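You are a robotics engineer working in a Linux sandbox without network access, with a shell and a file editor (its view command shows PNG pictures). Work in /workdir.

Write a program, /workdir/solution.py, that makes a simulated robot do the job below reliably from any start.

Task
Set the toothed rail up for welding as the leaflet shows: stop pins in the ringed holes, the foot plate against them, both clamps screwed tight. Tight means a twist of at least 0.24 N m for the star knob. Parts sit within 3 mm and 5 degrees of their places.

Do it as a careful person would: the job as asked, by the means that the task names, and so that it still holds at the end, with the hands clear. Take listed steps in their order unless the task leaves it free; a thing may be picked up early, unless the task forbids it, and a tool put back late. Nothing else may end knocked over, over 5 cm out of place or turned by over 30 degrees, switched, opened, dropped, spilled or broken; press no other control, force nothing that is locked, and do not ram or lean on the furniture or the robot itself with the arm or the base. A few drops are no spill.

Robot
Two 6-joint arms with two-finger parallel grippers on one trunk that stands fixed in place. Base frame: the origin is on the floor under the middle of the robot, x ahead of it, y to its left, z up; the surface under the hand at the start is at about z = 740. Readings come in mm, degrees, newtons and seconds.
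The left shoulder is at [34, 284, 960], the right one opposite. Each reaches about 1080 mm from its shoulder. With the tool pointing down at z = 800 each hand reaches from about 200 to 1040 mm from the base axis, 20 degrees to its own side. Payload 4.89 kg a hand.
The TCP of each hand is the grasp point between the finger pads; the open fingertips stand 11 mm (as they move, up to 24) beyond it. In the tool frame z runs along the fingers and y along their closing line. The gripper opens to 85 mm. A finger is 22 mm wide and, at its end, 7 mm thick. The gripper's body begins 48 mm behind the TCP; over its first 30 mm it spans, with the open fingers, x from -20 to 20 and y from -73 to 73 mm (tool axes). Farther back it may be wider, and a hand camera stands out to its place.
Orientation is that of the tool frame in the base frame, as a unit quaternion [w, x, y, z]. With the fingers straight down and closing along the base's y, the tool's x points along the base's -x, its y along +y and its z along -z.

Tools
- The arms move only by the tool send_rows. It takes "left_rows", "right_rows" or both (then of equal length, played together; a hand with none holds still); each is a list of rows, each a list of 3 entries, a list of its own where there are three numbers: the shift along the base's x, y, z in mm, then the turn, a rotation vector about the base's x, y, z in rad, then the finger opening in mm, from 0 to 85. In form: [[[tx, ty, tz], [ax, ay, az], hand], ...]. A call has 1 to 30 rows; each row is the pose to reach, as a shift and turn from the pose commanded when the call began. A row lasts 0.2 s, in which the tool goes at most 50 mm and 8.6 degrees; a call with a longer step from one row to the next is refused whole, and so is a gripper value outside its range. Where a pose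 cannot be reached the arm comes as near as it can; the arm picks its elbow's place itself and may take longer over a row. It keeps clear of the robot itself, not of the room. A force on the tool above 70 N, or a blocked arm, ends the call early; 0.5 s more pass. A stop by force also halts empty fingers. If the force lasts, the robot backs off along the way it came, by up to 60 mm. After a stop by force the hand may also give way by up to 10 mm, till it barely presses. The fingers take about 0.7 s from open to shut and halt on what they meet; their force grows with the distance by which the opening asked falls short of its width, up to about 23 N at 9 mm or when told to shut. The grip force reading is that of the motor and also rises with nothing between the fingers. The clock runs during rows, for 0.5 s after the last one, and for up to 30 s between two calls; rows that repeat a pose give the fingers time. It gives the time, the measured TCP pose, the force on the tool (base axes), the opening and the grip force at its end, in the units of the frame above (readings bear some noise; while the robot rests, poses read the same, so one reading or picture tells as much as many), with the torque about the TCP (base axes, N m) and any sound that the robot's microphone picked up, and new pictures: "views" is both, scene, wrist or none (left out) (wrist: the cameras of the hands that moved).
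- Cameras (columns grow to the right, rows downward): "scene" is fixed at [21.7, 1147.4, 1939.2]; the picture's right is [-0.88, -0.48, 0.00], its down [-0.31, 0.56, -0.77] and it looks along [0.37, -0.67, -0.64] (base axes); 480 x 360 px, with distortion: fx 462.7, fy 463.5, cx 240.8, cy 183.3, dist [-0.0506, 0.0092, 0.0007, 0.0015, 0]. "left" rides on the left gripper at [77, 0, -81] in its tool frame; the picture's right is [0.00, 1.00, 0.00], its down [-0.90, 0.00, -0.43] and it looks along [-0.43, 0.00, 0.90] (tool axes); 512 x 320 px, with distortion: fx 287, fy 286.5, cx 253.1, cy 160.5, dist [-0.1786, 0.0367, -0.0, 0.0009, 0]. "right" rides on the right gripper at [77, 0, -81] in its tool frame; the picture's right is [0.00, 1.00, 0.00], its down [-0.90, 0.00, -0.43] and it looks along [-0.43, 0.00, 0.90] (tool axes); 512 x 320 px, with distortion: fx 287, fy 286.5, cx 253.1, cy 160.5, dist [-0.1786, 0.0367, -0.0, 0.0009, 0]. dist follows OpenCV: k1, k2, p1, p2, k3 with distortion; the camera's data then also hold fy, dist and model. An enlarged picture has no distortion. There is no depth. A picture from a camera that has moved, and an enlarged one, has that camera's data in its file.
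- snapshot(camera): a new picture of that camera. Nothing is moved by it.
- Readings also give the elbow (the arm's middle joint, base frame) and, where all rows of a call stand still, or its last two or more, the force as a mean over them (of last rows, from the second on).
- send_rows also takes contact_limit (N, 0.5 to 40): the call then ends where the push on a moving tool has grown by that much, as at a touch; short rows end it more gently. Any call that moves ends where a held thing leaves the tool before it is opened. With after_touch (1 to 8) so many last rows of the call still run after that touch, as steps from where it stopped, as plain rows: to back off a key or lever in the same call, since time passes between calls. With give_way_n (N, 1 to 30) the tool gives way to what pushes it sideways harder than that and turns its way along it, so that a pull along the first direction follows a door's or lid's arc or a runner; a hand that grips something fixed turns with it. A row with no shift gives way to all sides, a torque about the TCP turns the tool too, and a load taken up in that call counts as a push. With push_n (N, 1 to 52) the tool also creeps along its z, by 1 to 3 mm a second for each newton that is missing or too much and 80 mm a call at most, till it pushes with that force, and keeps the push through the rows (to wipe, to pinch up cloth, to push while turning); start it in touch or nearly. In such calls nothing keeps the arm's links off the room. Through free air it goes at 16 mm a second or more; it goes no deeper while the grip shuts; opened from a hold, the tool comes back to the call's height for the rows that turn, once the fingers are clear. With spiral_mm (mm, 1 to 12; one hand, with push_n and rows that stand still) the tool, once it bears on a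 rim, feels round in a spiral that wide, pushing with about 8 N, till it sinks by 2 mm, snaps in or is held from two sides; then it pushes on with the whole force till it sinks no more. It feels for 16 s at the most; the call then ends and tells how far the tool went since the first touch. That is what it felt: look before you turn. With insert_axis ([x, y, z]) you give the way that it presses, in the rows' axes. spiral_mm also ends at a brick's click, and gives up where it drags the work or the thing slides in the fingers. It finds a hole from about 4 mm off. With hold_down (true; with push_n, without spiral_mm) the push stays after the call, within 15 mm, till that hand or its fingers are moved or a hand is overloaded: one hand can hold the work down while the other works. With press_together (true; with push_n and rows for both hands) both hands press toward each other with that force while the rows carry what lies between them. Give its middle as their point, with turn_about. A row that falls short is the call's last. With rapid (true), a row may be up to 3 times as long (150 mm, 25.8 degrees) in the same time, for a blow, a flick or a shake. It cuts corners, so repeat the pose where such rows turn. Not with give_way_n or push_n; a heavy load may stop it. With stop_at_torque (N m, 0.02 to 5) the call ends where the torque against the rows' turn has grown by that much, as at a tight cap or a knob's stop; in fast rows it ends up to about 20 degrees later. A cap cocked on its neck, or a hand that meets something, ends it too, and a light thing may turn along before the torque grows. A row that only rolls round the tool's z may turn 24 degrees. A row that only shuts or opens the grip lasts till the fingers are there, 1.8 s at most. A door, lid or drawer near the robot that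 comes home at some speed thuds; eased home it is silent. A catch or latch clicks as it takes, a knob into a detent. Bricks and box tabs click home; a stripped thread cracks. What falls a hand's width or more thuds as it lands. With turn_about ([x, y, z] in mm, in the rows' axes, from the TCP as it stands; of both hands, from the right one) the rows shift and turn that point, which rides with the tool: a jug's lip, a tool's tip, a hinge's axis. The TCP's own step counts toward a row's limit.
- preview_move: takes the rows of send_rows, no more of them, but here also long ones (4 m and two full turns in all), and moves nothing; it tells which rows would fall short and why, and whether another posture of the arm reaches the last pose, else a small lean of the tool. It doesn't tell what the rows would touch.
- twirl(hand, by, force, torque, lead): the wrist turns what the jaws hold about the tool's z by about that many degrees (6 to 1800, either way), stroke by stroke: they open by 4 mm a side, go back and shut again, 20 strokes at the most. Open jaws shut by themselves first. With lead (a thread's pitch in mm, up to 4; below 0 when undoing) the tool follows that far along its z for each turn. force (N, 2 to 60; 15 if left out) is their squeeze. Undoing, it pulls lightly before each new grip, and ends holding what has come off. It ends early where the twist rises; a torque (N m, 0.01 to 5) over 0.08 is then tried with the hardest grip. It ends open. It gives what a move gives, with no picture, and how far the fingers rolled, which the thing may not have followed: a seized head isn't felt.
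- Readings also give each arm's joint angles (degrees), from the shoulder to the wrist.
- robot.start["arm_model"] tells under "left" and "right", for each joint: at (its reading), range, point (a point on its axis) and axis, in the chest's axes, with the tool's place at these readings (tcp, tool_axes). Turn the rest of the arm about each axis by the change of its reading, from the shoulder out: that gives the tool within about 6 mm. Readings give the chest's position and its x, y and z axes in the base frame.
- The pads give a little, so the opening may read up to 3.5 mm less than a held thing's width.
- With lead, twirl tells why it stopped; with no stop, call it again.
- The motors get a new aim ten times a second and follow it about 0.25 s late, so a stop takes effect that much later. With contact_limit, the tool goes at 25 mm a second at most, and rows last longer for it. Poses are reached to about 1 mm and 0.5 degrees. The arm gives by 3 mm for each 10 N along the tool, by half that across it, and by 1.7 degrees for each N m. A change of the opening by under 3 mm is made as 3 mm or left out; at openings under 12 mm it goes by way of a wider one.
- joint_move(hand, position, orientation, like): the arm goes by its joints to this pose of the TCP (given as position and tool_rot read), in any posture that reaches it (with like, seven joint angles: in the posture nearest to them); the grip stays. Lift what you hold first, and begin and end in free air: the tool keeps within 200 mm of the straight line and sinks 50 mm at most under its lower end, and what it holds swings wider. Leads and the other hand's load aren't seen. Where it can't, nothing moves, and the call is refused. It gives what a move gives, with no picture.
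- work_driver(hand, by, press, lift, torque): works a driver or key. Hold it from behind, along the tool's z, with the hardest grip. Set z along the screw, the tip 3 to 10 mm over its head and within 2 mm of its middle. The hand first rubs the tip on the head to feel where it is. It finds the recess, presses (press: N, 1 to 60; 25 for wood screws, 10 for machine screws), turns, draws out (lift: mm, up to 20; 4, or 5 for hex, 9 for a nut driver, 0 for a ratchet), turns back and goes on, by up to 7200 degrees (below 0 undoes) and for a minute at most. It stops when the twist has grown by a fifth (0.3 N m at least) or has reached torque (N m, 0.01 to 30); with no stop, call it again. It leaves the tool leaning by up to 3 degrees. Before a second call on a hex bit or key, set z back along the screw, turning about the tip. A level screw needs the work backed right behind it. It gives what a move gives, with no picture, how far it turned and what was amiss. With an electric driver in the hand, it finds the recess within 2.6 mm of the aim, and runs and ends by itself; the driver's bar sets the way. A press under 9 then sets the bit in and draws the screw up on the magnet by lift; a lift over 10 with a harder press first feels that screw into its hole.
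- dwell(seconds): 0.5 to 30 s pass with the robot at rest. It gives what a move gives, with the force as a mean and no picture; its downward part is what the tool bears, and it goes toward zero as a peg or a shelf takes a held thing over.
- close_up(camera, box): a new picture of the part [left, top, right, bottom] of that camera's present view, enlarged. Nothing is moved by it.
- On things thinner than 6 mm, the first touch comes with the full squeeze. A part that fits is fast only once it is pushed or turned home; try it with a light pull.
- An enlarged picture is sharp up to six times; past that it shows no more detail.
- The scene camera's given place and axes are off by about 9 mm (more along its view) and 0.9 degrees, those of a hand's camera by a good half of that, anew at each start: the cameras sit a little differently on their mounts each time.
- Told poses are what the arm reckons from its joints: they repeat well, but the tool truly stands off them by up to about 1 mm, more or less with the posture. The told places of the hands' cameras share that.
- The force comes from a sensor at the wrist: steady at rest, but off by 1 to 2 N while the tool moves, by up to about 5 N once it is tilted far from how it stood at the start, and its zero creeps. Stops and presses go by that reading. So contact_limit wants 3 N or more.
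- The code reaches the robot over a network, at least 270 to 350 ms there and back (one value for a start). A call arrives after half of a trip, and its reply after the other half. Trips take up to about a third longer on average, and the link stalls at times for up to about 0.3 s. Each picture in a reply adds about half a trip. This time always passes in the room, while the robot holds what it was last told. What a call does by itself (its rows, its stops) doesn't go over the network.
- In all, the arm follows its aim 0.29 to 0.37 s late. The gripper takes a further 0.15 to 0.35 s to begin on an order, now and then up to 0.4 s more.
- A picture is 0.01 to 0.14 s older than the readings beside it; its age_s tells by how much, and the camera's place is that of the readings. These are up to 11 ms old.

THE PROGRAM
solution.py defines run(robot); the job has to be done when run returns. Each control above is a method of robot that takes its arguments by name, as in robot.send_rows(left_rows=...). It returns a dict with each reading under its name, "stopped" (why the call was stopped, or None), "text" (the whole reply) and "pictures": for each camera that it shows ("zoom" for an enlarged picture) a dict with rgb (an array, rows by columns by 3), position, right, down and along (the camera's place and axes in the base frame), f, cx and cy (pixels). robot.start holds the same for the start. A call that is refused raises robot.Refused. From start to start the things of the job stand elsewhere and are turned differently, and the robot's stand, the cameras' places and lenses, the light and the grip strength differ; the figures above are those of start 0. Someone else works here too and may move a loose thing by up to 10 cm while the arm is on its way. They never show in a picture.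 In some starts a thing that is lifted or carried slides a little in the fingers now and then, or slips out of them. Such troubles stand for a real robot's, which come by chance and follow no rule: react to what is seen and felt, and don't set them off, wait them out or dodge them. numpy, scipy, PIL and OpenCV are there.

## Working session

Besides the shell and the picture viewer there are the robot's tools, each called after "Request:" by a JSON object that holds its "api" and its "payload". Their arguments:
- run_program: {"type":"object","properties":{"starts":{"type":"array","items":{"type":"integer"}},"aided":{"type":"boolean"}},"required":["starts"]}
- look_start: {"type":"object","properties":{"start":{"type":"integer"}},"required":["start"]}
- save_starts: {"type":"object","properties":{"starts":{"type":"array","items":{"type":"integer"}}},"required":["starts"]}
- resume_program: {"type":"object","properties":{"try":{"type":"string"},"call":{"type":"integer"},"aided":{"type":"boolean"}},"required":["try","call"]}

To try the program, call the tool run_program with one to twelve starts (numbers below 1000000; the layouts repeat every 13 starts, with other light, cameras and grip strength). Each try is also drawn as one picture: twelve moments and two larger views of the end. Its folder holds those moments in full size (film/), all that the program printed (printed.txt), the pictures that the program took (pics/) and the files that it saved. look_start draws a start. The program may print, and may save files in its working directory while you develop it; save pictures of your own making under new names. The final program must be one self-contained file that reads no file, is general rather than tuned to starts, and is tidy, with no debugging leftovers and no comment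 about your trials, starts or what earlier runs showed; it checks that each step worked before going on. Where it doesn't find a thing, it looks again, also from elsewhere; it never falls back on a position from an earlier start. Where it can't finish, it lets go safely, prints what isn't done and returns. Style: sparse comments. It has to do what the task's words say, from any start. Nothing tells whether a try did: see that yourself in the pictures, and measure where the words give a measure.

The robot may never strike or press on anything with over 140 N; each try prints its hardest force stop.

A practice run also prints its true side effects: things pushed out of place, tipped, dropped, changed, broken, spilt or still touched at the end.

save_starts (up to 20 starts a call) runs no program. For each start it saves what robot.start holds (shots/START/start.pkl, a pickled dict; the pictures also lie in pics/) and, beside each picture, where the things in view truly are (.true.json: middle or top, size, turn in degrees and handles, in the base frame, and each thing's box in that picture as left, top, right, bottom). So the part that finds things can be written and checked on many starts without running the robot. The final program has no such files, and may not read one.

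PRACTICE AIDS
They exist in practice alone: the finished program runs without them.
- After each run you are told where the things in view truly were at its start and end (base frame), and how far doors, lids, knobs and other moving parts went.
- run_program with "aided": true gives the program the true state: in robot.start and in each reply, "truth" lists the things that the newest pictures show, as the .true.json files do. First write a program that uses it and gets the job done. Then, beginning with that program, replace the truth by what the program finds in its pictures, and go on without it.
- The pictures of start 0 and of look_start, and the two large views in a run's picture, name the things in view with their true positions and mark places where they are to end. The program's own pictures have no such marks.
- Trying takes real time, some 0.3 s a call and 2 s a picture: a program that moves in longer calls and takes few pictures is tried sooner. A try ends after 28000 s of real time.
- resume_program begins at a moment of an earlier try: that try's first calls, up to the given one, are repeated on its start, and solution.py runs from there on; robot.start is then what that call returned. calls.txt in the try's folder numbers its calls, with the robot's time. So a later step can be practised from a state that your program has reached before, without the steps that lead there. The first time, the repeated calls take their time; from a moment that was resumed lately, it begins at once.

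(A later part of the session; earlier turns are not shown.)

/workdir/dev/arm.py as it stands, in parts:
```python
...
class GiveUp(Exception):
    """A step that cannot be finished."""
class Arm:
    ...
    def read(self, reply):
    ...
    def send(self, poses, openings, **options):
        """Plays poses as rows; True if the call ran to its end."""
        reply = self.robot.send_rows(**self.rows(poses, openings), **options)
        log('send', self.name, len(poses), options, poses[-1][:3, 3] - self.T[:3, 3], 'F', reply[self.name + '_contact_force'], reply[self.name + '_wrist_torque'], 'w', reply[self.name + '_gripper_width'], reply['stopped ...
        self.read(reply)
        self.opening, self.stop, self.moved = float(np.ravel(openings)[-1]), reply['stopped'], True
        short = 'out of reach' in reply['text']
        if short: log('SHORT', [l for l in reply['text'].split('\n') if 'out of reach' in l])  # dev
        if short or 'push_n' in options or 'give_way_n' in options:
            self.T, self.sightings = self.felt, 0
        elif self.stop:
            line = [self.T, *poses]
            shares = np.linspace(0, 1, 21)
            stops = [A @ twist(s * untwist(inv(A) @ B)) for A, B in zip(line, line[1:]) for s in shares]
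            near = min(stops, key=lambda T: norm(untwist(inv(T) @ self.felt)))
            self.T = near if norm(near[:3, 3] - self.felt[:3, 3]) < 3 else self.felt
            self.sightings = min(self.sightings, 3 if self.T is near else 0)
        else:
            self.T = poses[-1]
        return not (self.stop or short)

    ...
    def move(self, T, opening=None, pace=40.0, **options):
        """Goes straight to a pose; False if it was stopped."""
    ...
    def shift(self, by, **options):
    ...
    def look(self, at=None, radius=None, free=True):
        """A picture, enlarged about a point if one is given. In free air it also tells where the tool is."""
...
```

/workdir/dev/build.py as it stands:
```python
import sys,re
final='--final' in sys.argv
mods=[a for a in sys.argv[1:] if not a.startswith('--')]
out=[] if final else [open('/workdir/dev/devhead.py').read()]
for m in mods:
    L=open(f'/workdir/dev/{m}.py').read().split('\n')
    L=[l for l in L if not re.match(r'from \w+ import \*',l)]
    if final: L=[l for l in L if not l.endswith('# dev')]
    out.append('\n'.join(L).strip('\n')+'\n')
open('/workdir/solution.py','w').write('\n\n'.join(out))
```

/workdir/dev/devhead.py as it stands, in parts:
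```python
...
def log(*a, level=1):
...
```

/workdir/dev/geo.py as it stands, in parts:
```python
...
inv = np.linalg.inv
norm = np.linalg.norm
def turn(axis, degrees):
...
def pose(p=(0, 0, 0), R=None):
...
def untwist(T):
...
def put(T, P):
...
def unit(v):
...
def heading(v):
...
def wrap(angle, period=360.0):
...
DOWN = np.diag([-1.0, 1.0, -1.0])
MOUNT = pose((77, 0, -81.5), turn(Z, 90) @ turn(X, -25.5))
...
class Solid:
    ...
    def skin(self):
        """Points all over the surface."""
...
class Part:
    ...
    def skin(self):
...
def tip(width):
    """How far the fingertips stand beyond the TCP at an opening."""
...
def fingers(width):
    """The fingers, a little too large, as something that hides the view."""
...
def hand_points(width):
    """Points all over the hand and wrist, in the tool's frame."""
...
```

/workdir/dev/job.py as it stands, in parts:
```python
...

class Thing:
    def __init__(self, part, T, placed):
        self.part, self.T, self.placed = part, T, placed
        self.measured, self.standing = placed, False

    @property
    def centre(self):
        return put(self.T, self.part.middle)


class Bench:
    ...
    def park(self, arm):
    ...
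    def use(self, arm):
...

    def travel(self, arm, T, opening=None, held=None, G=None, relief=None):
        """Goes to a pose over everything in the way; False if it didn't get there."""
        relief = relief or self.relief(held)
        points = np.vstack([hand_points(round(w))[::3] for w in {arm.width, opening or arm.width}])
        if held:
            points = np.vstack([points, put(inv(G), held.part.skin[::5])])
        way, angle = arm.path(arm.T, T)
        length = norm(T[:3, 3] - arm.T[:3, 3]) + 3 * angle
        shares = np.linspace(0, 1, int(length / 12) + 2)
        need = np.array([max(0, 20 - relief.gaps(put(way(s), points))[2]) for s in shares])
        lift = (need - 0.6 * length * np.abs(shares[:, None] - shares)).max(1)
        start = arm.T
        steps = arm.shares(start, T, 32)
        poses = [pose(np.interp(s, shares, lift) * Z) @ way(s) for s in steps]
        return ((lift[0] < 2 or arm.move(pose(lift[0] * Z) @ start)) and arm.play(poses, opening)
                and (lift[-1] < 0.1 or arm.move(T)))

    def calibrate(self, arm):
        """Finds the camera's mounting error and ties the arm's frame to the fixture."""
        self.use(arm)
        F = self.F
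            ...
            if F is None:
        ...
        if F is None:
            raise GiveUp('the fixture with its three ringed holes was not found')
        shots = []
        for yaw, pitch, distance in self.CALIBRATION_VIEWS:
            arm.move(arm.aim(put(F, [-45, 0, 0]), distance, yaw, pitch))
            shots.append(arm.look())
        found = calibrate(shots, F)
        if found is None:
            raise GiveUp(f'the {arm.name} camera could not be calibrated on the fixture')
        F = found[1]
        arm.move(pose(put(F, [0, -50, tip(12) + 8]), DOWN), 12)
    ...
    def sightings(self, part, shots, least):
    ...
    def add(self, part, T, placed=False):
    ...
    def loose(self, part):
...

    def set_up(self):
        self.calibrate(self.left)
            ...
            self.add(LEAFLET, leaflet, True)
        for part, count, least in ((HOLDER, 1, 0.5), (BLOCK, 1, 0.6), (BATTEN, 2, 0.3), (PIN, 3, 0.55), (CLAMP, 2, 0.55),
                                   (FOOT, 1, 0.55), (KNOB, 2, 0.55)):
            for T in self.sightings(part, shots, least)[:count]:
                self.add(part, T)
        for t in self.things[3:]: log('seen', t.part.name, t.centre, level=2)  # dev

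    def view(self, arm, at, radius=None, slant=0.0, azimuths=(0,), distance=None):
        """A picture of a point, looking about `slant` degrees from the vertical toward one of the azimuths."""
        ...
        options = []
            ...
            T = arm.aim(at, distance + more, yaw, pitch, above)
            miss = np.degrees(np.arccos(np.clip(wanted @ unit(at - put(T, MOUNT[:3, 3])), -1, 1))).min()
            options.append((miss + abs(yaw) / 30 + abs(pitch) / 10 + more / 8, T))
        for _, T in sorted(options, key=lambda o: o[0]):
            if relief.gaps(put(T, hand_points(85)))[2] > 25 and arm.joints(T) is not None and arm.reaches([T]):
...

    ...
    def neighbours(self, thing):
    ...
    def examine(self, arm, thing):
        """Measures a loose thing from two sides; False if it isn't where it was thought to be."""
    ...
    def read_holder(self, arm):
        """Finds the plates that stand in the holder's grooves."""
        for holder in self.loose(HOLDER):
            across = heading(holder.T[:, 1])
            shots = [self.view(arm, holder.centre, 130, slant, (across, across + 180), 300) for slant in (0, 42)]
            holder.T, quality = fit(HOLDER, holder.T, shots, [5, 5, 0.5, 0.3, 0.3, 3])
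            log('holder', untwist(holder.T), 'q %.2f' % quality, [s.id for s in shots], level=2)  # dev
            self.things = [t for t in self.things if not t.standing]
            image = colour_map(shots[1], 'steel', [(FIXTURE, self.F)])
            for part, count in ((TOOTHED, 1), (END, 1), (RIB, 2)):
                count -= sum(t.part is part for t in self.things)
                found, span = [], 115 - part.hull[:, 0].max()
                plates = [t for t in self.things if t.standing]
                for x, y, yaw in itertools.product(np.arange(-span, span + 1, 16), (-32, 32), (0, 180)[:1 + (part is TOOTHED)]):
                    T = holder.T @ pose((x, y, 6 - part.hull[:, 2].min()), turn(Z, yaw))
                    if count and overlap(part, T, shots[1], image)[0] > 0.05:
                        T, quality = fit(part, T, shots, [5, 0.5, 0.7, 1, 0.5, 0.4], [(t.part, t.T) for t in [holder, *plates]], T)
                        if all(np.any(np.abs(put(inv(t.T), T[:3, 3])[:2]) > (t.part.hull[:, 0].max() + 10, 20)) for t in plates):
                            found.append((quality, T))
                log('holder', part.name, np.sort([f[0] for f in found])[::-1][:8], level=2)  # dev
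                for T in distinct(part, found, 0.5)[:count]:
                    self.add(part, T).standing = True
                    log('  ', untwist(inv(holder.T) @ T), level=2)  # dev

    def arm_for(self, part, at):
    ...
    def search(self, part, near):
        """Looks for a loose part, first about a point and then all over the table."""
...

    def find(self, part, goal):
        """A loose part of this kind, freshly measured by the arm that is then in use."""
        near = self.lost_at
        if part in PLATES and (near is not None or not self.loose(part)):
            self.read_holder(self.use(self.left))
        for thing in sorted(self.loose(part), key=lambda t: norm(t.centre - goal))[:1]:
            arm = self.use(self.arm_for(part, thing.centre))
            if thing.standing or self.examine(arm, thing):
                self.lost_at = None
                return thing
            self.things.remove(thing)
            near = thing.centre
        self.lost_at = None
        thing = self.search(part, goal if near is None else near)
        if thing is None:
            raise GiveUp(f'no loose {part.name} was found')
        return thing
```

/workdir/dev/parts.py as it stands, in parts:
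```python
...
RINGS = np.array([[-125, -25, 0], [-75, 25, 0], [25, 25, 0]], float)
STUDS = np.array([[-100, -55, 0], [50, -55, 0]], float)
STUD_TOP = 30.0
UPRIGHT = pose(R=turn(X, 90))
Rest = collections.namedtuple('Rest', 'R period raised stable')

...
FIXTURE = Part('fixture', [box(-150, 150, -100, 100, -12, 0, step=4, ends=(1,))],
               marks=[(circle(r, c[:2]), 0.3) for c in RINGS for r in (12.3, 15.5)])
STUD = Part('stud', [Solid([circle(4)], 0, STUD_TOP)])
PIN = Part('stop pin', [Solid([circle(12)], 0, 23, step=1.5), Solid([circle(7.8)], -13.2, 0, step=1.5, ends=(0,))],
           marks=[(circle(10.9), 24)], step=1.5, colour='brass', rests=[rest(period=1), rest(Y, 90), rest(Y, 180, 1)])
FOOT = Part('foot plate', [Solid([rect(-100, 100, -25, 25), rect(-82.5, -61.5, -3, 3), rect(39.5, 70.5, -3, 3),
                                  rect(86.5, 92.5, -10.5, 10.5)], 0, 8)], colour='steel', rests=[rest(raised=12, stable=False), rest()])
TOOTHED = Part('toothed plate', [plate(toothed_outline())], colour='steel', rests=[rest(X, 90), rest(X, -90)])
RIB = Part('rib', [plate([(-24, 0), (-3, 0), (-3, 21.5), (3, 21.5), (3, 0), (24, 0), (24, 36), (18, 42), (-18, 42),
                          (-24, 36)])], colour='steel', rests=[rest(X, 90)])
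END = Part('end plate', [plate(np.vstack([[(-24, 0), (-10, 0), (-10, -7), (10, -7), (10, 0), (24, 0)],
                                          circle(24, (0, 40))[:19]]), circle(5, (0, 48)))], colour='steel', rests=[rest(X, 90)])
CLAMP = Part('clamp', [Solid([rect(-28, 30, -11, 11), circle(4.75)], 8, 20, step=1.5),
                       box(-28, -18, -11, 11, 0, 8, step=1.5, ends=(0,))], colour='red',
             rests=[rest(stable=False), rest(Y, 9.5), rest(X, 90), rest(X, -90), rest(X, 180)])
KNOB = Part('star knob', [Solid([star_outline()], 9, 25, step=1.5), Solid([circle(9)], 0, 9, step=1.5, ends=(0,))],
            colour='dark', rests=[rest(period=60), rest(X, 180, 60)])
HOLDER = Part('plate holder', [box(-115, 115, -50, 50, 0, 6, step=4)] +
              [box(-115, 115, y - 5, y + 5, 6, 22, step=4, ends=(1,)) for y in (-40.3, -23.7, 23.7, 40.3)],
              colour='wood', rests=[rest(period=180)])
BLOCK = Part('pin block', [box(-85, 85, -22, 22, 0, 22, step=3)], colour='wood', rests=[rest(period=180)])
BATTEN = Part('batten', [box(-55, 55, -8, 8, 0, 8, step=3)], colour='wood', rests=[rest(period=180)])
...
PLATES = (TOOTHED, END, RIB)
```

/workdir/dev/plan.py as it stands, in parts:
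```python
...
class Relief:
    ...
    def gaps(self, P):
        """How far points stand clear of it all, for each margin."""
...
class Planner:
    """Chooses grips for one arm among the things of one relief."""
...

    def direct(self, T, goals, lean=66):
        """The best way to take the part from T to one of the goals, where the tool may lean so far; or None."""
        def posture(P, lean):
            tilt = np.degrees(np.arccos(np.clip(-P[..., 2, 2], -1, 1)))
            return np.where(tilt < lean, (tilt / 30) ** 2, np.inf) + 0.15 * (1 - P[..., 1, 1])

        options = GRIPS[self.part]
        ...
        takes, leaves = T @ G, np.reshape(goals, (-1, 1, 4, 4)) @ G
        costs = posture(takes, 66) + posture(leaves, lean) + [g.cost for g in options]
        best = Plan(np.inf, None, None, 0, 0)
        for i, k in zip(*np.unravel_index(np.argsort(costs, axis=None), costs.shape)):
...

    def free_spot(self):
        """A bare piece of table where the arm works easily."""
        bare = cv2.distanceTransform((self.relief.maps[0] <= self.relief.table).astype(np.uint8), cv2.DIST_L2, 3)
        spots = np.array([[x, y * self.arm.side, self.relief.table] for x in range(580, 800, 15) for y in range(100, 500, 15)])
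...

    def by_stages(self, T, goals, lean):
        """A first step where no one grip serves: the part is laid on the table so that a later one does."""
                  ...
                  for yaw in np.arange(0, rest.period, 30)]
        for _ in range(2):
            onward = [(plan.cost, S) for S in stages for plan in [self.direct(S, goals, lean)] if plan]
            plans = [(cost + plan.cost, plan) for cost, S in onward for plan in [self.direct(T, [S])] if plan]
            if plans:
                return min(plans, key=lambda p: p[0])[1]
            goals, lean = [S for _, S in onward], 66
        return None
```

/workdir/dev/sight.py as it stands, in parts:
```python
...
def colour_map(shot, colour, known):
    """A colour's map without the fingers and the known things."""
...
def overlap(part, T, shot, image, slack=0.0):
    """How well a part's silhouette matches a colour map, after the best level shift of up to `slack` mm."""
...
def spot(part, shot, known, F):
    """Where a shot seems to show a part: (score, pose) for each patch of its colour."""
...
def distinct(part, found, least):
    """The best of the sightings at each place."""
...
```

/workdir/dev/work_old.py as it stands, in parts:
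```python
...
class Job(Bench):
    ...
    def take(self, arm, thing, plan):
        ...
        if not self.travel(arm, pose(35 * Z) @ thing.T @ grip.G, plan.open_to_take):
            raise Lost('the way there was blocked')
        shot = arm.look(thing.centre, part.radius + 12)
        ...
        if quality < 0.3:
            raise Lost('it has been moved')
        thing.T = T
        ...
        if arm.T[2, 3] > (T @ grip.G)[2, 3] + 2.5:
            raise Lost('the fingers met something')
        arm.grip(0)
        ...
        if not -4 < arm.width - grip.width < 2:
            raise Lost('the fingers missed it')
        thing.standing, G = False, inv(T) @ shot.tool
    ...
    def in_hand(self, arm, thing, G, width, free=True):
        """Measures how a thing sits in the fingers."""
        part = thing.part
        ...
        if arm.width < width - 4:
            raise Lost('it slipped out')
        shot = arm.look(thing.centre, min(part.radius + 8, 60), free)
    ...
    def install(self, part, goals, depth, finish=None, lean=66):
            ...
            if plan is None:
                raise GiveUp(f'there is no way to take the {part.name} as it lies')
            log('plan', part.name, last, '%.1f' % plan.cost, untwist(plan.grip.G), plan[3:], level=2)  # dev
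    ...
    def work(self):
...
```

```bash
cd /workdir/dev; python3 - <<'E'
import re
def sub(f,a,b,n=1):
    s=open(f).read(); assert a in s,(f,a); open(f,'w').write(s.replace(a,b,n))
# arm: a shortfall in mid-way doesn't matter when the last pose is reached
sub('arm.py',"""        short = 'out of reach' in reply['text']
        if short: log('SHORT', [l for l in reply['text'].split('\\n') if 'out of reach' in l])  # dev
""","""        if 'out of reach' in reply['text']: log('SHORT', [l[:150] for l in reply['text'].split('\\n') if 'out of reach' in l], level=2)  # dev
        if self.stop and 'as was asked' not in self.stop and 'it sank' not in self.stop: log('STOP', self.stop[:200], self.width, self.felt[:3, 3])  # dev
        short = 'out of reach' in reply['text'] and np.abs(untwist(inv(poses[-1]) @ self.felt)).max() > 1.5
""")
# plan
sub('plan.py',"(self.relief.maps[0] <= self.relief.table)","(self.relief.maps[0] < self.relief.table + 1)")
sub('plan.py','''    def direct(self, T, goals, lean=66):
        """The best way to take the part from T to one of the goals, where the tool may lean so far; or None."""
        def posture(P, lean):
            tilt = np.degrees(np.arccos(np.clip(-P[..., 2, 2], -1, 1)))
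            return np.where(tilt < lean, (tilt / 30) ** 2, np.inf) + 0.15 * (1 - P[..., 1, 1])
''','''    def direct(self, T, goals, facing=None):
        """The best way to take the part from T to one of the goals, with the tool facing as asked there; or None."""
        def posture(P):
            tilt = np.degrees(np.arccos(np.clip(-P[..., 2, 2], -1, 1)))
            return np.where(tilt < 66, (tilt / 30) ** 2, np.inf) + 0.15 * (1 - P[..., 1, 1])
''')
sub('plan.py',"""        costs = posture(takes, 66) + posture(leaves, lean) + [g.cost for g in options]
""","""        costs = posture(takes) + posture(leaves) + [g.cost for g in options]
        if facing is not None:
            costs[(leaves[..., :3, :3] * facing).sum((-1, -2)) < 2.99] = np.inf
""")
sub('plan.py',"def by_stages(self, T, goals, lean):","def by_stages(self, T, goals, facing):")
sub('plan.py',"self.direct(S, goals, lean)","self.direct(S, goals, facing)")
sub('plan.py',"goals, lean = [S for _, S in onward], 66","goals, facing = [S for _, S in onward], None")
# job
sub('job.py',"""        self.measured, self.standing = placed, False
""","""        self.measured, self.standing = placed, False
        self.G = self.width = None
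""")
sub('job.py','''class Thing:
''','''class Thing:
    """A part at pose T. While it is held, G is the tool's pose in its frame."""

''')
sub('job.py',"def travel(self, arm, T, opening=None, held=None, G=None, relief=None):","def travel(self, arm, T, opening=None, held=None, relief=None):")
sub('job.py',"put(inv(G), held.part.skin[::5])","put(inv(held.G), held.part.skin[::5])")
sub('job.py',"""        need = np.array([max(0, 20 - relief.gaps(put(way(s), points))[2]) for s in shares])
""","""        need = np.array([max(0, 20 - relief.gaps(P)[2], self.table + 42 - P[:, 2].min())
                         for s in shares for P in [put(way(s), points)]])
""")
sub('job.py',"""                and (lift[-1] < 0.1 or arm.move(T)))""","""                and (lift[-1] < 0.1 or arm.move(T, pace=5, contact_limit=8)))""")
sub('job.py',"""        shots = []
        for yaw, pitch, distance in self.CALIBRATION_VIEWS:
            arm.move(arm.aim(put(F, [-45, 0, 0]), distance, yaw, pitch))
            shots.append(arm.look())
        found = calibrate(shots, F)
        if found is None:
            raise GiveUp(f'the {arm.name} camera could not be calibrated on the fixture')
""","""        for aside in (0, 20, -20):
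            shots = []
            for yaw, pitch, distance in self.CALIBRATION_VIEWS:
                arm.move(arm.aim(put(F, [-45, 0, 0]), distance, yaw + aside, pitch))
                shots.append(arm.look())
            found = calibrate(shots, F)
            if found:
                break
        else:
            raise GiveUp(f'the {arm.name} camera could not be calibrated on the fixture')
""")
sub('job.py',"""            miss = np.degrees(np.arccos(np.clip(wanted @ unit(at - put(T, MOUNT[:3, 3])), -1, 1))).min()
            options.append((miss + abs(yaw) / 30 + abs(pitch) / 10 + more / 8, T))
""","""            sight = unit(at - put(T, MOUNT[:3, 3]))
            miss = np.degrees(np.arccos(np.clip(wanted @ sight, -1, 1))).min()
            hidden = relief.gaps(at - np.arange(30, 120, 3)[:, None] * sight)[0] < 5
            options.append((miss + abs(yaw) / 30 + abs(pitch) / 10 + more / 8 + 15 * hidden, T))
""")
sub('job.py','''        for holder in self.loose(HOLDER):
            across = heading(holder.T[:, 1])
            shots = [self.view(arm, holder.centre, 130, slant, (across, across + 180), 300) for slant in (0, 42)]
            holder.T, quality = fit(HOLDER, holder.T, shots, [5, 5, 0.5, 0.3, 0.3, 3])
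            log('holder', untwist(holder.T), 'q %.2f' % quality, [s.id for s in shots], level=2)  # dev
            self.things = [t for t in self.things if not t.standing]
            image = colour_map(shots[1], 'steel', [(FIXTURE, self.F)])
            for part, count in ((TOOTHED, 1), (END, 1), (RIB, 2)):
                count -= sum(t.part is part for t in self.things)
                found, span = [], 115 - part.hull[:, 0].max()
                plates = [t for t in self.things if t.standing]
                for x, y, yaw in itertools.product(np.arange(-span, span + 1, 16), (-32, 32), (0, 180)[:1 + (part is TOOTHED)]):
                    T = holder.T @ pose((x, y, 6 - part.hull[:, 2].min()), turn(Z, yaw))
                    if count and overlap(part, T, shots[1], image)[0] > 0.05:
                        T, quality = fit(part, T, shots, [5, 0.5, 0.7, 1, 0.5, 0.4], [(t.part, t.T) for t in [holder, *plates]], T)
                        if all(np.any(np.abs(put(inv(t.T), T[:3, 3])[:2]) > (t.part.hull[:, 0].max() + 10, 20)) for t in plates):
                            found.append((quality, T))
                log('holder', part.name, np.sort([f[0] for f in found])[::-1][:8], level=2)  # dev
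                for T in distinct(part, found, 0.5)[:count]:
                    self.add(part, T).standing = True
                    log('  ', untwist(inv(holder.T) @ T), level=2)  # dev
''','''        for _ in range(2):
            holder = (self.loose(HOLDER) or [self.search(HOLDER, put(self.F, (-300, 0, 0)))])[0]
            if holder is None:
                return
            across = heading(holder.T[:, 1])
            shots = [self.view(self.use(arm), holder.centre, 130, slant, (across, across + 180), 300) for slant in (0, 42)]
            holder.T, quality = fit(HOLDER, holder.T, shots, [5, 5, 0.5, 0.3, 0.3, 3])
            log('holder', untwist(holder.T), 'q %.2f' % quality, [s.id for s in shots], level=2)  # dev
            if quality > 0.35:
                return self.read_grooves(holder, shots)
            self.things.remove(holder)

    def read_grooves(self, holder, shots):
        self.things = [t for t in self.things if not t.standing]
        image = colour_map(shots[1], 'steel', [(FIXTURE, self.F)])
        for part, count in ((TOOTHED, 1), (END, 1), (RIB, 2)):
            count -= sum(t.part is part for t in self.things)
            found, span = [], 115 - part.hull[:, 0].max()
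            plates = [t for t in self.things if t.standing]
            for x, y, yaw in itertools.product(np.arange(-span, span + 1, 16), (-32, 32), (0, 180)[:1 + (part is TOOTHED)]):
                T = holder.T @ pose((x, y, 6 - part.hull[:, 2].min()), turn(Z, yaw))
                if count and overlap(part, T, shots[1], image)[0] > 0.05:
                    T, quality = fit(part, T, shots, [5, 0.5, 0.7, 1, 0.5, 0.4], [(t.part, t.T) for t in [holder, *plates]], T)
                    if all(np.any(np.abs(put(inv(t.T), T[:3, 3])[:2]) > (t.part.hull[:, 0].max() + 10, 20)) for t in plates):
                        found.append((quality, T))
            log('holder', part.name, np.sort([f[0] for f in found])[::-1][:8], level=2)  # dev
            for T in distinct(part, found, 0.45)[:count]:
                self.add(part, T).standing = True
                log('  ', untwist(inv(holder.T) @ T), level=2)  # dev
''')
s=open('job.py').read()
i=s.index('    def find(self, part, goal):')
s=s[:i]+'''    def find(self, part, goal):
        """A loose part of this kind, freshly measured by the arm that is then in use."""
        near, self.lost_at = self.lost_at, None
        if part in PLATES and (near is not None or not self.loose(part)):
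            self.read_holder(self.left)
        if near is not None and sum(t.part is part for t in self.things) < COUNTS[part]:
            thing = self.search(part, near)
            if thing:
                return thing
        for thing in sorted(self.loose(part), key=lambda t: norm(t.centre - goal)):
            arm = self.use(self.arm_for(part, thing.centre))
            if thing.standing or self.examine(arm, thing):
                return thing
            self.things.remove(thing)
            thing = self.search(part, thing.centre)
            if thing:
                return thing
        thing = self.search(part, goal)
        if thing is None:
            raise GiveUp(f'no loose {part.name} was found')
        return thing
'''
s=s.replace('''        for part, count, least in ((HOLDER, 1, 0.5), (BLOCK, 1, 0.6), (BATTEN, 2, 0.3), (PIN, 3, 0.55), (CLAMP, 2, 0.55),
                                   (FOOT, 1, 0.55), (KNOB, 2, 0.55)):
            for T in self.sightings(part, shots, least)[:count]:
''','''        for part in (HOLDER, BLOCK, BATTEN, PIN, CLAMP, FOOT, KNOB):
            for T in self.sightings(part, shots, 0.3 if part is BATTEN else 0.52)[:COUNTS[part]]:
''').replace('''        for part, count in ((TOOTHED, 1), (END, 1), (RIB, 2)):
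            count -= sum(t.part is part for t in self.things)
''','''        for part in PLATES:
            count = self.missing(part)
''').replace('sum(t.part is part for t in self.things) < COUNTS[part]','self.missing(part)').replace('''    def set_up(self):''','''    def missing(self, part):
        return COUNTS[part] - sum(t.part is part for t in self.things)

    def set_up(self):''')
open('job.py','w').write(s)
open('parts.py','a').write("\nCOUNTS = {PIN: 3, FOOT: 1, TOOTHED: 1, END: 1, RIB: 2, CLAMP: 2, KNOB: 2, HOLDER: 1, BLOCK: 1, BATTEN: 2}\n")
E
tail -3 parts.py
cat > work.py <<'E'
from job import *  # dev


class Lost(Exception):
    """The thing is not where it was meant to be: on the table, in the fingers or in its place."""


class Handler(Bench):
    """Picks things up and sets them down with the arm in use."""
    SLIDES = (([0.6, 0.4, 0.05, 0.2, 0.4, 0.3], 0), ([0.3, 0.4, 3, 0.2, 4, 0.3], 0.08), ([5, 0.4, 6, 0.2, 9, 0.3], 0.16))

    def take(self, thing, plan):
        arm, part, grip = self.active, thing.part, plan.grip
        if not self.travel(arm, pose(35 * Z) @ thing.T @ grip.G, plan.open_to_take):
            raise Lost('the way there was blocked')
        shot = arm.look(thing.centre, part.radius + 12)
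        T, quality = fit(part, thing.T, [shot], [1, 1, 0.1, 0.1, 0.1, 1], self.neighbours(thing))
        log('take', part.name, 'off', untwist(T @ inv(thing.T) @ pose(thing.centre)) - np.r_[thing.centre, 0, 0, 0], 'q %.2f' % quality, shot.id, level=2)  # dev
        if quality < 0.3:
            raise Lost('it has been moved')
        thing.T = T
        arm.move(pose(20 * Z) @ T @ grip.G, pace=5, contact_limit=5)
        arm.move(T @ grip.G, pace=4, contact_limit=5)
        if arm.T[2, 3] > (T @ grip.G)[2, 3] + 2.5:
            raise Lost('the fingers met something')
        arm.grip(0)
        if not -4 < arm.width - grip.width < 2:
            raise Lost('the fingers missed it')
        thing.G, thing.width = inv(T) @ arm.look(thing.centre, part.radius + 8, free=False).tool, grip.width

    def in_hand(self, thing, free=True):
        """Measures how a thing sits in the fingers."""
        arm, part = self.active, thing.part
        thing.T = arm.T @ inv(thing.G)
        if arm.width < max(thing.width - 4, 2.5):
            raise Lost('it slipped out')
        shot = arm.look(thing.centre, min(part.radius + 8, 60), free)
        pads = shot.tool @ pose((tip(thing.width) - 8) * Z)
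        fits = [fit(part, shot.tool @ inv(thing.G), [shot], sigma, self.neighbours(thing), pads) for sigma, _ in self.SLIDES]
        k = np.argmax([quality - doubt for (_, quality), (_, doubt) in zip(fits, self.SLIDES)])
        change = untwist(inv(pads) @ fits[k][0] @ thing.G @ inv(shot.tool) @ pads)  # dev
        log('SLID' if k else 'in hand', part.name, change, np.array([f[1] for f in fits]), arm.width, shot.id, level=1 if np.abs(change).max() > 2 or fits[k][1] < 0.25 and part is not KNOB else 2)  # dev
        thing.T = fits[k][0]
        thing.G = inv(thing.T) @ shot.tool

    def seat(self, thing, goal, depth, tries):
        """Lowers a held thing to a goal, the last `depth` mm by feel; False if it stays above it."""
        arm = self.active
        above = pose((depth + 8) * Z) @ goal
        for _ in range(3):
            self.travel(arm, above @ thing.G, held=thing)
            self.in_hand(thing)
            if np.abs(untwist(inv(above) @ thing.T)).max() < 3:
                break
        else:
            return False
        spots = np.random.default_rng(0).normal(0, (0.8, 0.8, 0), (400, 3))
        odds, aim, height = np.ones(len(spots)), np.zeros(3), depth + 1
        for attempt in range(tries):
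            arm.move(pose(aim + (height + 2) * Z) @ goal @ thing.G, pace=5, contact_limit=8)
            arm.move(pose(aim - 2 * Z) @ goal @ thing.G, pace=2, contact_limit=4)
            self.in_hand(thing, False)
            if thing.part is PIN and tries > 1 and thing.T[2, 3] > goal[2, 3] + 2:
                log('spiral from', untwist(inv(goal) @ thing.T), level=2)  # dev
                arm.send([arm.T] * 3, 0, push_n=8, spiral_mm=3, insert_axis=[0, 0, -1])
                self.in_hand(thing, False)
            miss = thing.T[:3, 3] - goal[:3, 3]
            log('seat', thing.part.name, attempt, untwist(inv(goal) @ thing.T), level=2 if attempt < 3 else 1)  # dev
            if miss[2] < (1 if thing.part is KNOB else 2.2):
                return True
            # The opening is less likely to lie where the thing has just been stopped; the next aim is the likeliest spot.
            odds *= 1 - 0.8 * np.exp(-norm((spots - miss)[:, :2], axis=1) ** 2 / 0.5)
            aim = spots[np.argmax(np.exp(-norm(spots[:, None] - spots, axis=2) ** 2 / 0.5) @ odds)]
            height = miss[2]
            if attempt + 1 < tries:
                arm.shift(2 * Z)
        return False

    def let_go(self, thing, opening):
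        arm = self.active
        arm.grip(opening)
        thing.G = None
        arm.shift(40 * Z, pace=12)

    def bring(self, part, goals, depth, then=None, facing=None):
        """One try at bringing a loose part to one of the goals. Gives the thing if it got there."""
        thing = self.find(part, goals[0][:3, 3])
        arm, origin = self.active, thing.T
        planner = Planner(arm, part, self.relief(thing))
        direct = planner.direct(origin, goals, facing)
        plan = direct or planner.by_stages(origin, goals, facing)
        if plan is None:
            raise GiveUp(f'there is no way to take the {part.name} as it lies')
        log('plan', part.name, direct is not None, '%.1f' % plan.cost, untwist(plan.grip.G), plan[3:], level=2)  # dev
        try:
            self.take(thing, plan)
            arm.shift(30 * Z, pace=10)
            self.in_hand(thing)
            if not direct:
                self.seat(thing, plan.goal, 3, 1)
            elif not self.seat(thing, plan.goal, depth, 12):
                self.seat(thing, origin, 18, 6 if thing.standing else 1)
                raise Lost('it does not go in')
            elif then:
                then(thing)
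            self.let_go(thing, plan.open_to_leave)
            thing.standing = False
            if direct:
                thing.T, thing.placed = plan.goal, True
                if not self.check(thing, plan.goal):
                    raise Lost('it did not stay in its place')
                return thing
        except Lost as trouble:
            print(f'The {part.name} is looked for again: {trouble}.')
            log('LOST', part.name, trouble, thing.centre, arm.width, arm.look().id)  # dev
            self.let_go(thing, max(plan.open_to_take, arm.width))
            self.things.remove(thing)
            self.lost_at = thing.centre
        return None

    def check(self, thing, goal):
        """Measures a thing that has been set down; whether it sits at its goal."""
        part = thing.part
        for azimuths in ((135, -135), (45, -45)):
            shots = [self.view(self.active, thing.centre, part.radius + 10, 30, [a]) for a in azimuths]
            T, quality = fit(part, thing.T, shots, [2, 2, 1, 1, 1, 1.5], self.neighbours(thing), thing.T)
            off = untwist(inv(goal) @ T)
            log('checked', part.name, off, 'q %.2f' % quality, [s.id for s in shots], level=2)  # dev
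            if quality > (0.15 if part is KNOB else 0.3):
                thing.T = T
                return norm(off[:3]) < 2.8 and norm(off[3:5]) < 4.5 and (abs(off[5]) < 4.5 or part in (PIN, KNOB))
        return False


class Job(Handler):
    """The leaflet's steps. Each makes one try and tells whether it worked."""
    STROKE, TIGHT = 60, 0.38

    def placed(self, part):
        return next(t for t in self.things if t.part is part and t.placed)

    def level(self, thing, height):
        """A measured pose, without the tilt and height errors that lying on the fixture rules out."""
        return pose([*thing.T[:2, 3], self.F[2, 3] + height], turn(Z, heading(thing.T[:, 0])))

    def set_pin(self, ring):
        return self.bring(PIN, [self.F @ pose(ring, turn(Z, a)) for a in range(0, 360, 15)], 14)

    def set_foot(self):
        if self.missing(TOOTHED):
            self.read_holder(self.left)
        return self.bring(FOOT, [self.F @ pose(FOOT_PLACE + (1.2, -1.2, 0))], 25, self.push_home)

    def push_home(self, thing):
        """Slides the foot plate, held itself or by the toothed plate, against the pins."""
        arm, R = self.active, self.F[:3, :3]
        here = arm.T @ inv(thing.G)
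        gap = R.T @ (put(self.F, FOOT_PLACE) - here[:3, 3])
        arm.shift(0.5 * Z)
        for axis, toward in ((0, -1), (1, 1)):
            arm.shift(R[:, axis] * (gap[axis] + 1.7 * toward), pace=1, contact_limit=12)
        log('pushed', gap, arm.force, level=2)  # dev

    def close_gap(self):
        """Checks that the foot plate touches all three pins, and pushes it there if not."""
        self.use(self.left)
        foot = self.placed(FOOT)
        self.check(foot, self.F @ pose(FOOT_PLACE))
        P = put(inv(self.level(foot, 0)), put(self.F, RINGS))
        gap = max(-P[0, 0] - 100, P[1, 1] - 25, P[2, 1] - 25) - 12
        log('gap %.2f' % gap, untwist(inv(self.F) @ foot.T), level=2 if gap < 0.6 else 1)  # dev
        if gap < 0.6:
            return True
        handle = next((t for t in self.things if t.part is TOOTHED and t.placed), foot)
        if handle is not foot:
            self.check(handle, handle.T)
        plan = Planner(self.active, handle.part, self.relief(handle)).direct(handle.T, [handle.T])
        if plan:
            try:
                self.take(handle, plan)
                self.push_home(handle)
            except Lost as trouble:
                print(f'The foot plate was not pushed: {trouble}.')
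            self.let_go(handle, plan.open_to_take)
        return False

    def set_toothed(self):
        return self.bring(TOOTHED, [self.level(self.placed(FOOT), 8)], 7)

    def set_end(self):
        foot = self.level(self.placed(FOOT), 8)
        return self.bring(END, [foot @ pose((89.5, 0, 0), turn(Z, a)) for a in (90, -90)], 44)

    def set_rib(self, x):
        self.use(self.left)
        toothed = self.placed(TOOTHED)
        self.check(toothed, toothed.T)
        return self.bring(RIB, [self.level(toothed, 8) @ pose((x, 0, 0), turn(Z, a)) for a in (90, -90)], 54)

    def set_clamp(self, stud):
        return self.bring(CLAMP, [self.F @ pose(stud, turn(Z, 90))], 22)

    def over_stud(self, stud, yaw):
        return pose(put(self.F, stud) + (33 + tip(35)) * Z, turn(Z, yaw) @ DOWN)

    def freest_stroke(self, stud):
        """The tool's yaw at which a stroke round a stud begins, so that the open fingers keep clearest of the work."""
        relief = self.relief(*[t for t in self.things if t.part in (KNOB, STUD)])
        yaws = np.arange(-120, 121, 5)
        crowded = [(relief.gaps(put(self.over_stud(stud, a), hand_points(44))) < 0.7) @ np.array([100, 3, 1]) for a in yaws]
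        n = self.STROKE // 5
        costs = np.convolve(crowded, np.ones(n + 1), 'valid') + np.abs(yaws[n:] - self.STROKE / 2) / 100
        log('stroke', yaws[n + np.argmin(costs)], costs.min(), np.array(crowded), level=2)  # dev
        return yaws[n + np.argmin(costs)]

    def roll(self, degrees, step, **options):
        """Turns the tool clockwise as seen from above, and gives the angle that it really turned."""
        arm = self.active
        start = arm.T
        angles = np.linspace(0, degrees, int(np.ceil(degrees / step)) + 1)[1:]
        arm.send([start @ pose(R=turn(Z, a)) for a in angles], 0, **options)
        return heading((inv(start) @ arm.T)[:, 0])

    def regrip(self, back):
        """Opens, turns back and takes the knob anew."""
        arm = self.active
        angles = np.linspace(0, -back, int(np.ceil(back / 20)) + 1)
        poses = [arm.T @ pose(R=turn(Z, a)) for a in angles]
        arm.send(poses + poses[-1:], [44] * len(poses) + [0])
        if not 31 < arm.width < 41:
            raise Lost('it came off the stud')

    def screw(self, stud, yaw):
        """Screws down the held knob stroke by stroke, and then tight."""
        arm = self.active
        arm.shift(-Z)
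        self.roll(self.STROKE, 8)
        arm.grip(44)
        arm.move(self.over_stud(stud, yaw))
        idle = arm.torque[2]
        arm.grip(0)
        for strokes in range(60):
            turned = self.roll(self.STROKE, 12, stop_at_torque=0.1)
            log('stroke', strokes, turned, arm.torque[2] - idle, arm.force, arm.width, level=2)  # dev
            if arm.stop or arm.torque[2] - idle > 0.16:
                if self.tighten(turned, idle):
                    log('tight after', strokes)  # dev
                    return
                turned = wrap(yaw - heading((arm.T[:3, :3] @ DOWN)[:, 0]))
            self.regrip(turned)
        raise Lost('its thread does not take')

    def tighten(self, turned, idle):
        """Turns on in small steps till the twist is well over the mark, also after a new grip."""
        arm = self.active
        for rounds in range(2):
            twists = []
            while len(twists) < 3 or np.median(twists[-3:]) < self.TIGHT:
                if len(twists) > 25:
                    log('twists', np.array(twists))  # dev
                    return False
                if turned > self.STROKE:
                    self.regrip(self.STROKE)
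                    turned -= self.STROKE
                turned += self.roll(2 if twists and twists[-1] > 0.3 else 4, 4)
                twists.append(arm.torque[2] - idle)
            log('twists', np.array(twists), arm.width)  # dev
            if rounds == 0:
                arm.grip(44)
                arm.move(arm.T @ pose(R=turn(Z, -8)))
                turned -= 8
                arm.grip(0)
        return True

    def set_knob(self, stud):
        yaw = self.freest_stroke(stud)
        goals = [pose(put(self.F, stud) + 28.3 * Z, turn(Z, yaw + a)) for a in range(0, 360, 60)]

        def fasten(knob):
            if SCREW:  # dev
                self.screw(stud, yaw)

        return self.bring(KNOB, goals, 2, fasten, turn(Z, yaw) @ DOWN)

    def steps(self):
        return [('finding the fixture and the parts', self.set_up),
                *[(f'stop pin {k + 1}', self.set_pin, ring) for k, ring in enumerate(RINGS)],
                ('the foot plate', self.set_foot), ('the foot plate against the pins', self.close_gap),
                ('the toothed plate', self.set_toothed), ('the foot plate against the pins', self.close_gap),
                ('the end plate', self.set_end), ('the first rib', self.set_rib, -47), ('the second rib', self.set_rib, 23),
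                *[(f'clamp {k + 1}', self.set_clamp, stud) for k, stud in enumerate(STUDS)],
                ('the foot plate against the pins', self.close_gap),
                *[(f'star knob {k + 1}', self.set_knob, stud) for k, stud in enumerate(STUDS)]]


def run(robot):
    job = Job(robot)
    steps = job.steps()
    try:
        while steps:
            name, step, *arguments = steps[0]
            if not any(step(*arguments) for _ in range(8)):
                raise GiveUp(f'{name} failed again and again')
            steps.pop(0)
    except (GiveUp, robot.Refused) as trouble:
        print(f'Stopped: {trouble}. Not done: ' + ', '.join(step[0] for step in steps))
    job.park(job.active)
E
```

```text
PLATES = (TOOTHED, END, RIB)

COUNTS = {PIN: 3, FOOT: 1, TOOTHED: 1, END: 1, RIB: 2, CLAMP: 2, KNOB: 2, HOLDER: 1, BLOCK: 1, BATTEN: 2}
```

```bash
cd /workdir/dev; python3 - <<'E'
def sub(f,a,b,n=1):
    s=open(f).read(); assert a in s,(f,a); open(f,'w').write(s.replace(a,b,n))
sub('parts.py',"STUD_TOP = 30.0\n","STUD_TOP = 30.0\nFOOT_PLACE = np.array([-13.2, -11.9, 0])\n")
sub('parts.py',"PLATES = (TOOTHED, END, RIB)\n\n","PLATES = (TOOTHED, END, RIB)\n")
sub('job.py',"""        for t in self.things[3:]: log('seen', t.part.name, t.centre, level=2)  # dev
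""","""        for t in self.things[3:]: log('seen', t.part.name, t.centre, level=2)  # dev
        return True
""")
sub('work.py',"""                return norm(off[:3]) < 2.8 and norm(off[3:5]) < 4.5 and (abs(off[5]) < 4.5 or part in (PIN, KNOB))""",
"""                return norm(off[:2]) < 4 and abs(off[2]) < 2.8 and norm(off[3:5]) < 5 and (abs(off[5]) < 4 or part is PIN)""")
sub('work.py',"quality > (0.15 if part is KNOB else 0.3)","quality > 0.3")
sub('work.py',"""                if not self.check(thing, plan.goal):""","""                if part is not KNOB and not self.check(thing, plan.goal):""")
s=open('work.py').read()
i,j=s.index('    def close_gap(self):'),s.index('    def set_rib(self')
s=s[:i]+'''    def close_gap(self):
        """Checks that the foot plate touches all three pins, and pushes it there if not."""
        arm, foot = self.use(self.left), self.placed(FOOT)
        handle = self.placed(TOOTHED) or foot
        for allowed in (0.6, 0.9, 1.5):
            self.check(foot, foot.T)
            P = put(inv(self.level(foot, 0)), put(self.F, RINGS))
            gap = max(-P[0, 0] - 100, P[1, 1] - 25, P[2, 1] - 25) - 12
            log('gap %.2f' % gap, untwist(inv(self.F) @ foot.T), level=2 if gap < 0.6 else 1)  # dev
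            if gap < allowed:
                return True
            self.check(handle, handle.T)
            plan = Planner(arm, handle.part, self.relief(handle)).direct(handle.T, [handle.T])
            if plan:
                try:
                    self.take(handle, plan)
                    self.push_home(handle)
                except Lost as trouble:
                    print(f'The foot plate was not pushed: {trouble}.')
                self.let_go(handle, plan.open_to_take)
        return False

    def set_toothed(self):
        return self.close_gap() and self.bring(TOOTHED, [self.level(self.placed(FOOT), 8)], 7)

    def set_end(self):
        return self.close_gap() and self.bring(
            END, [self.level(self.placed(FOOT), 8) @ pose((89.5, 0, 0), turn(Z, a)) for a in (90, -90)], 44)

'''+s[j:]
s=s.replace("return next(t for t in self.things if t.part is part and t.placed)","return next((t for t in self.things if t.part is part and t.placed), None)")
i,j=s.index('    def roll(self'),s.index('    def set_knob(self')
s=s[:i]+'''    def roll(self, degrees, step, **options):
        """Turns the shut hand clockwise, as seen from above."""
        angles = np.linspace(0, degrees, int(np.ceil(degrees / step)) + 1)[1:]
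        self.active.send([self.active.T @ pose(R=turn(Z, a)) for a in angles], 0, **options)

    def swept(self, yaw):
        return wrap(yaw - heading((self.active.T[:3, :3] @ DOWN)[:, 0]))

    def regrip(self, back):
        """Opens, turns back and takes the knob anew."""
        arm = self.active
        poses = [arm.T @ pose(R=turn(Z, a)) for a in np.linspace(0, -back, int(abs(back) / 21) + 2)]
        arm.send(poses + poses[-1:], [44] * len(poses) + [0])
        if not 31 < arm.width < 41:
            raise Lost('it came off the stud')

    def screw(self, stud, yaw):
        """Screws the held knob down stroke by stroke, and then tight."""
        arm = self.active
        arm.shift(-Z)
        self.roll(self.STROKE, 8)
        arm.grip(44)
        arm.move(self.over_stud(stud, yaw))
        idle = arm.torque[2]
        for strokes in range(60):
            self.regrip(self.swept(yaw))
            self.roll(self.STROKE, 12, stop_at_torque=0.1)
            log('stroke', strokes, self.swept(yaw), arm.torque[2] - idle, arm.force, arm.width, level=2)  # dev
            if (arm.stop or arm.torque[2] - idle > 0.16) and self.tighten(yaw, idle, 0.38, 20):
                self.regrip(8)
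                if self.tighten(yaw, idle, 0.3, 8):
                    log('tight after', strokes)  # dev
                    return
        raise Lost('its thread does not take')

    def tighten(self, yaw, idle, torque, steps):
        """Turns on in small steps till the twist stays over `torque`."""
        twists = [0, 0]
        for _ in range(steps):
            if self.swept(yaw) > self.STROKE + 3:
                self.regrip(self.STROKE)
            self.roll(2 if twists[-1] > torque - 0.06 else 4, 4)
            twists.append(self.active.torque[2] - idle)
            if np.median(twists[-3:]) > torque:
                log('twists', np.array(twists[2:]), self.active.width)  # dev
                return True
        log('NOT TIGHT', np.array(twists[2:]))  # dev
        return False

'''+s[j:]
s=s.replace("""                ('the foot plate', self.set_foot), ('the foot plate against the pins', self.close_gap),
                ('the toothed plate', self.set_toothed), ('the foot plate against the pins', self.close_gap),
                ('the end plate', self.set_end), ('the first rib', self.set_rib, -47), ('the second rib', self.set_rib, 23),
""","""                ('the foot plate', self.set_foot), ('the toothed plate', self.set_toothed), ('the end plate', self.set_end),
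                ('rib 1', self.set_rib, -47), ('rib 2', self.set_rib, 23), ('the foot plate against the pins', self.close_gap),
""")
open('work.py','w').write(s)
open('devhead.py','a').write("SCREW = True\n")
E
cat > mk.sh <<'E'
cd /workdir/dev; python3 build.py geo parts arm calib fitting sight plan job work "$@" && python3 -c "import ast;ast.parse(open('/workdir/solution.py').read())" && wc -l /workdir/solution.py
case "$*" in *--noscrew*) sed -i 's/^SCREW = True/SCREW = False/' /workdir/solution.py;; esac
python3 -m pyflakes /workdir/solution.py 2>/dev/null | grep -v "undefined name 'log'\|'record'\|'extra'"
E
sh mk.sh
```

```text
1479 /workdir/solution.py
```

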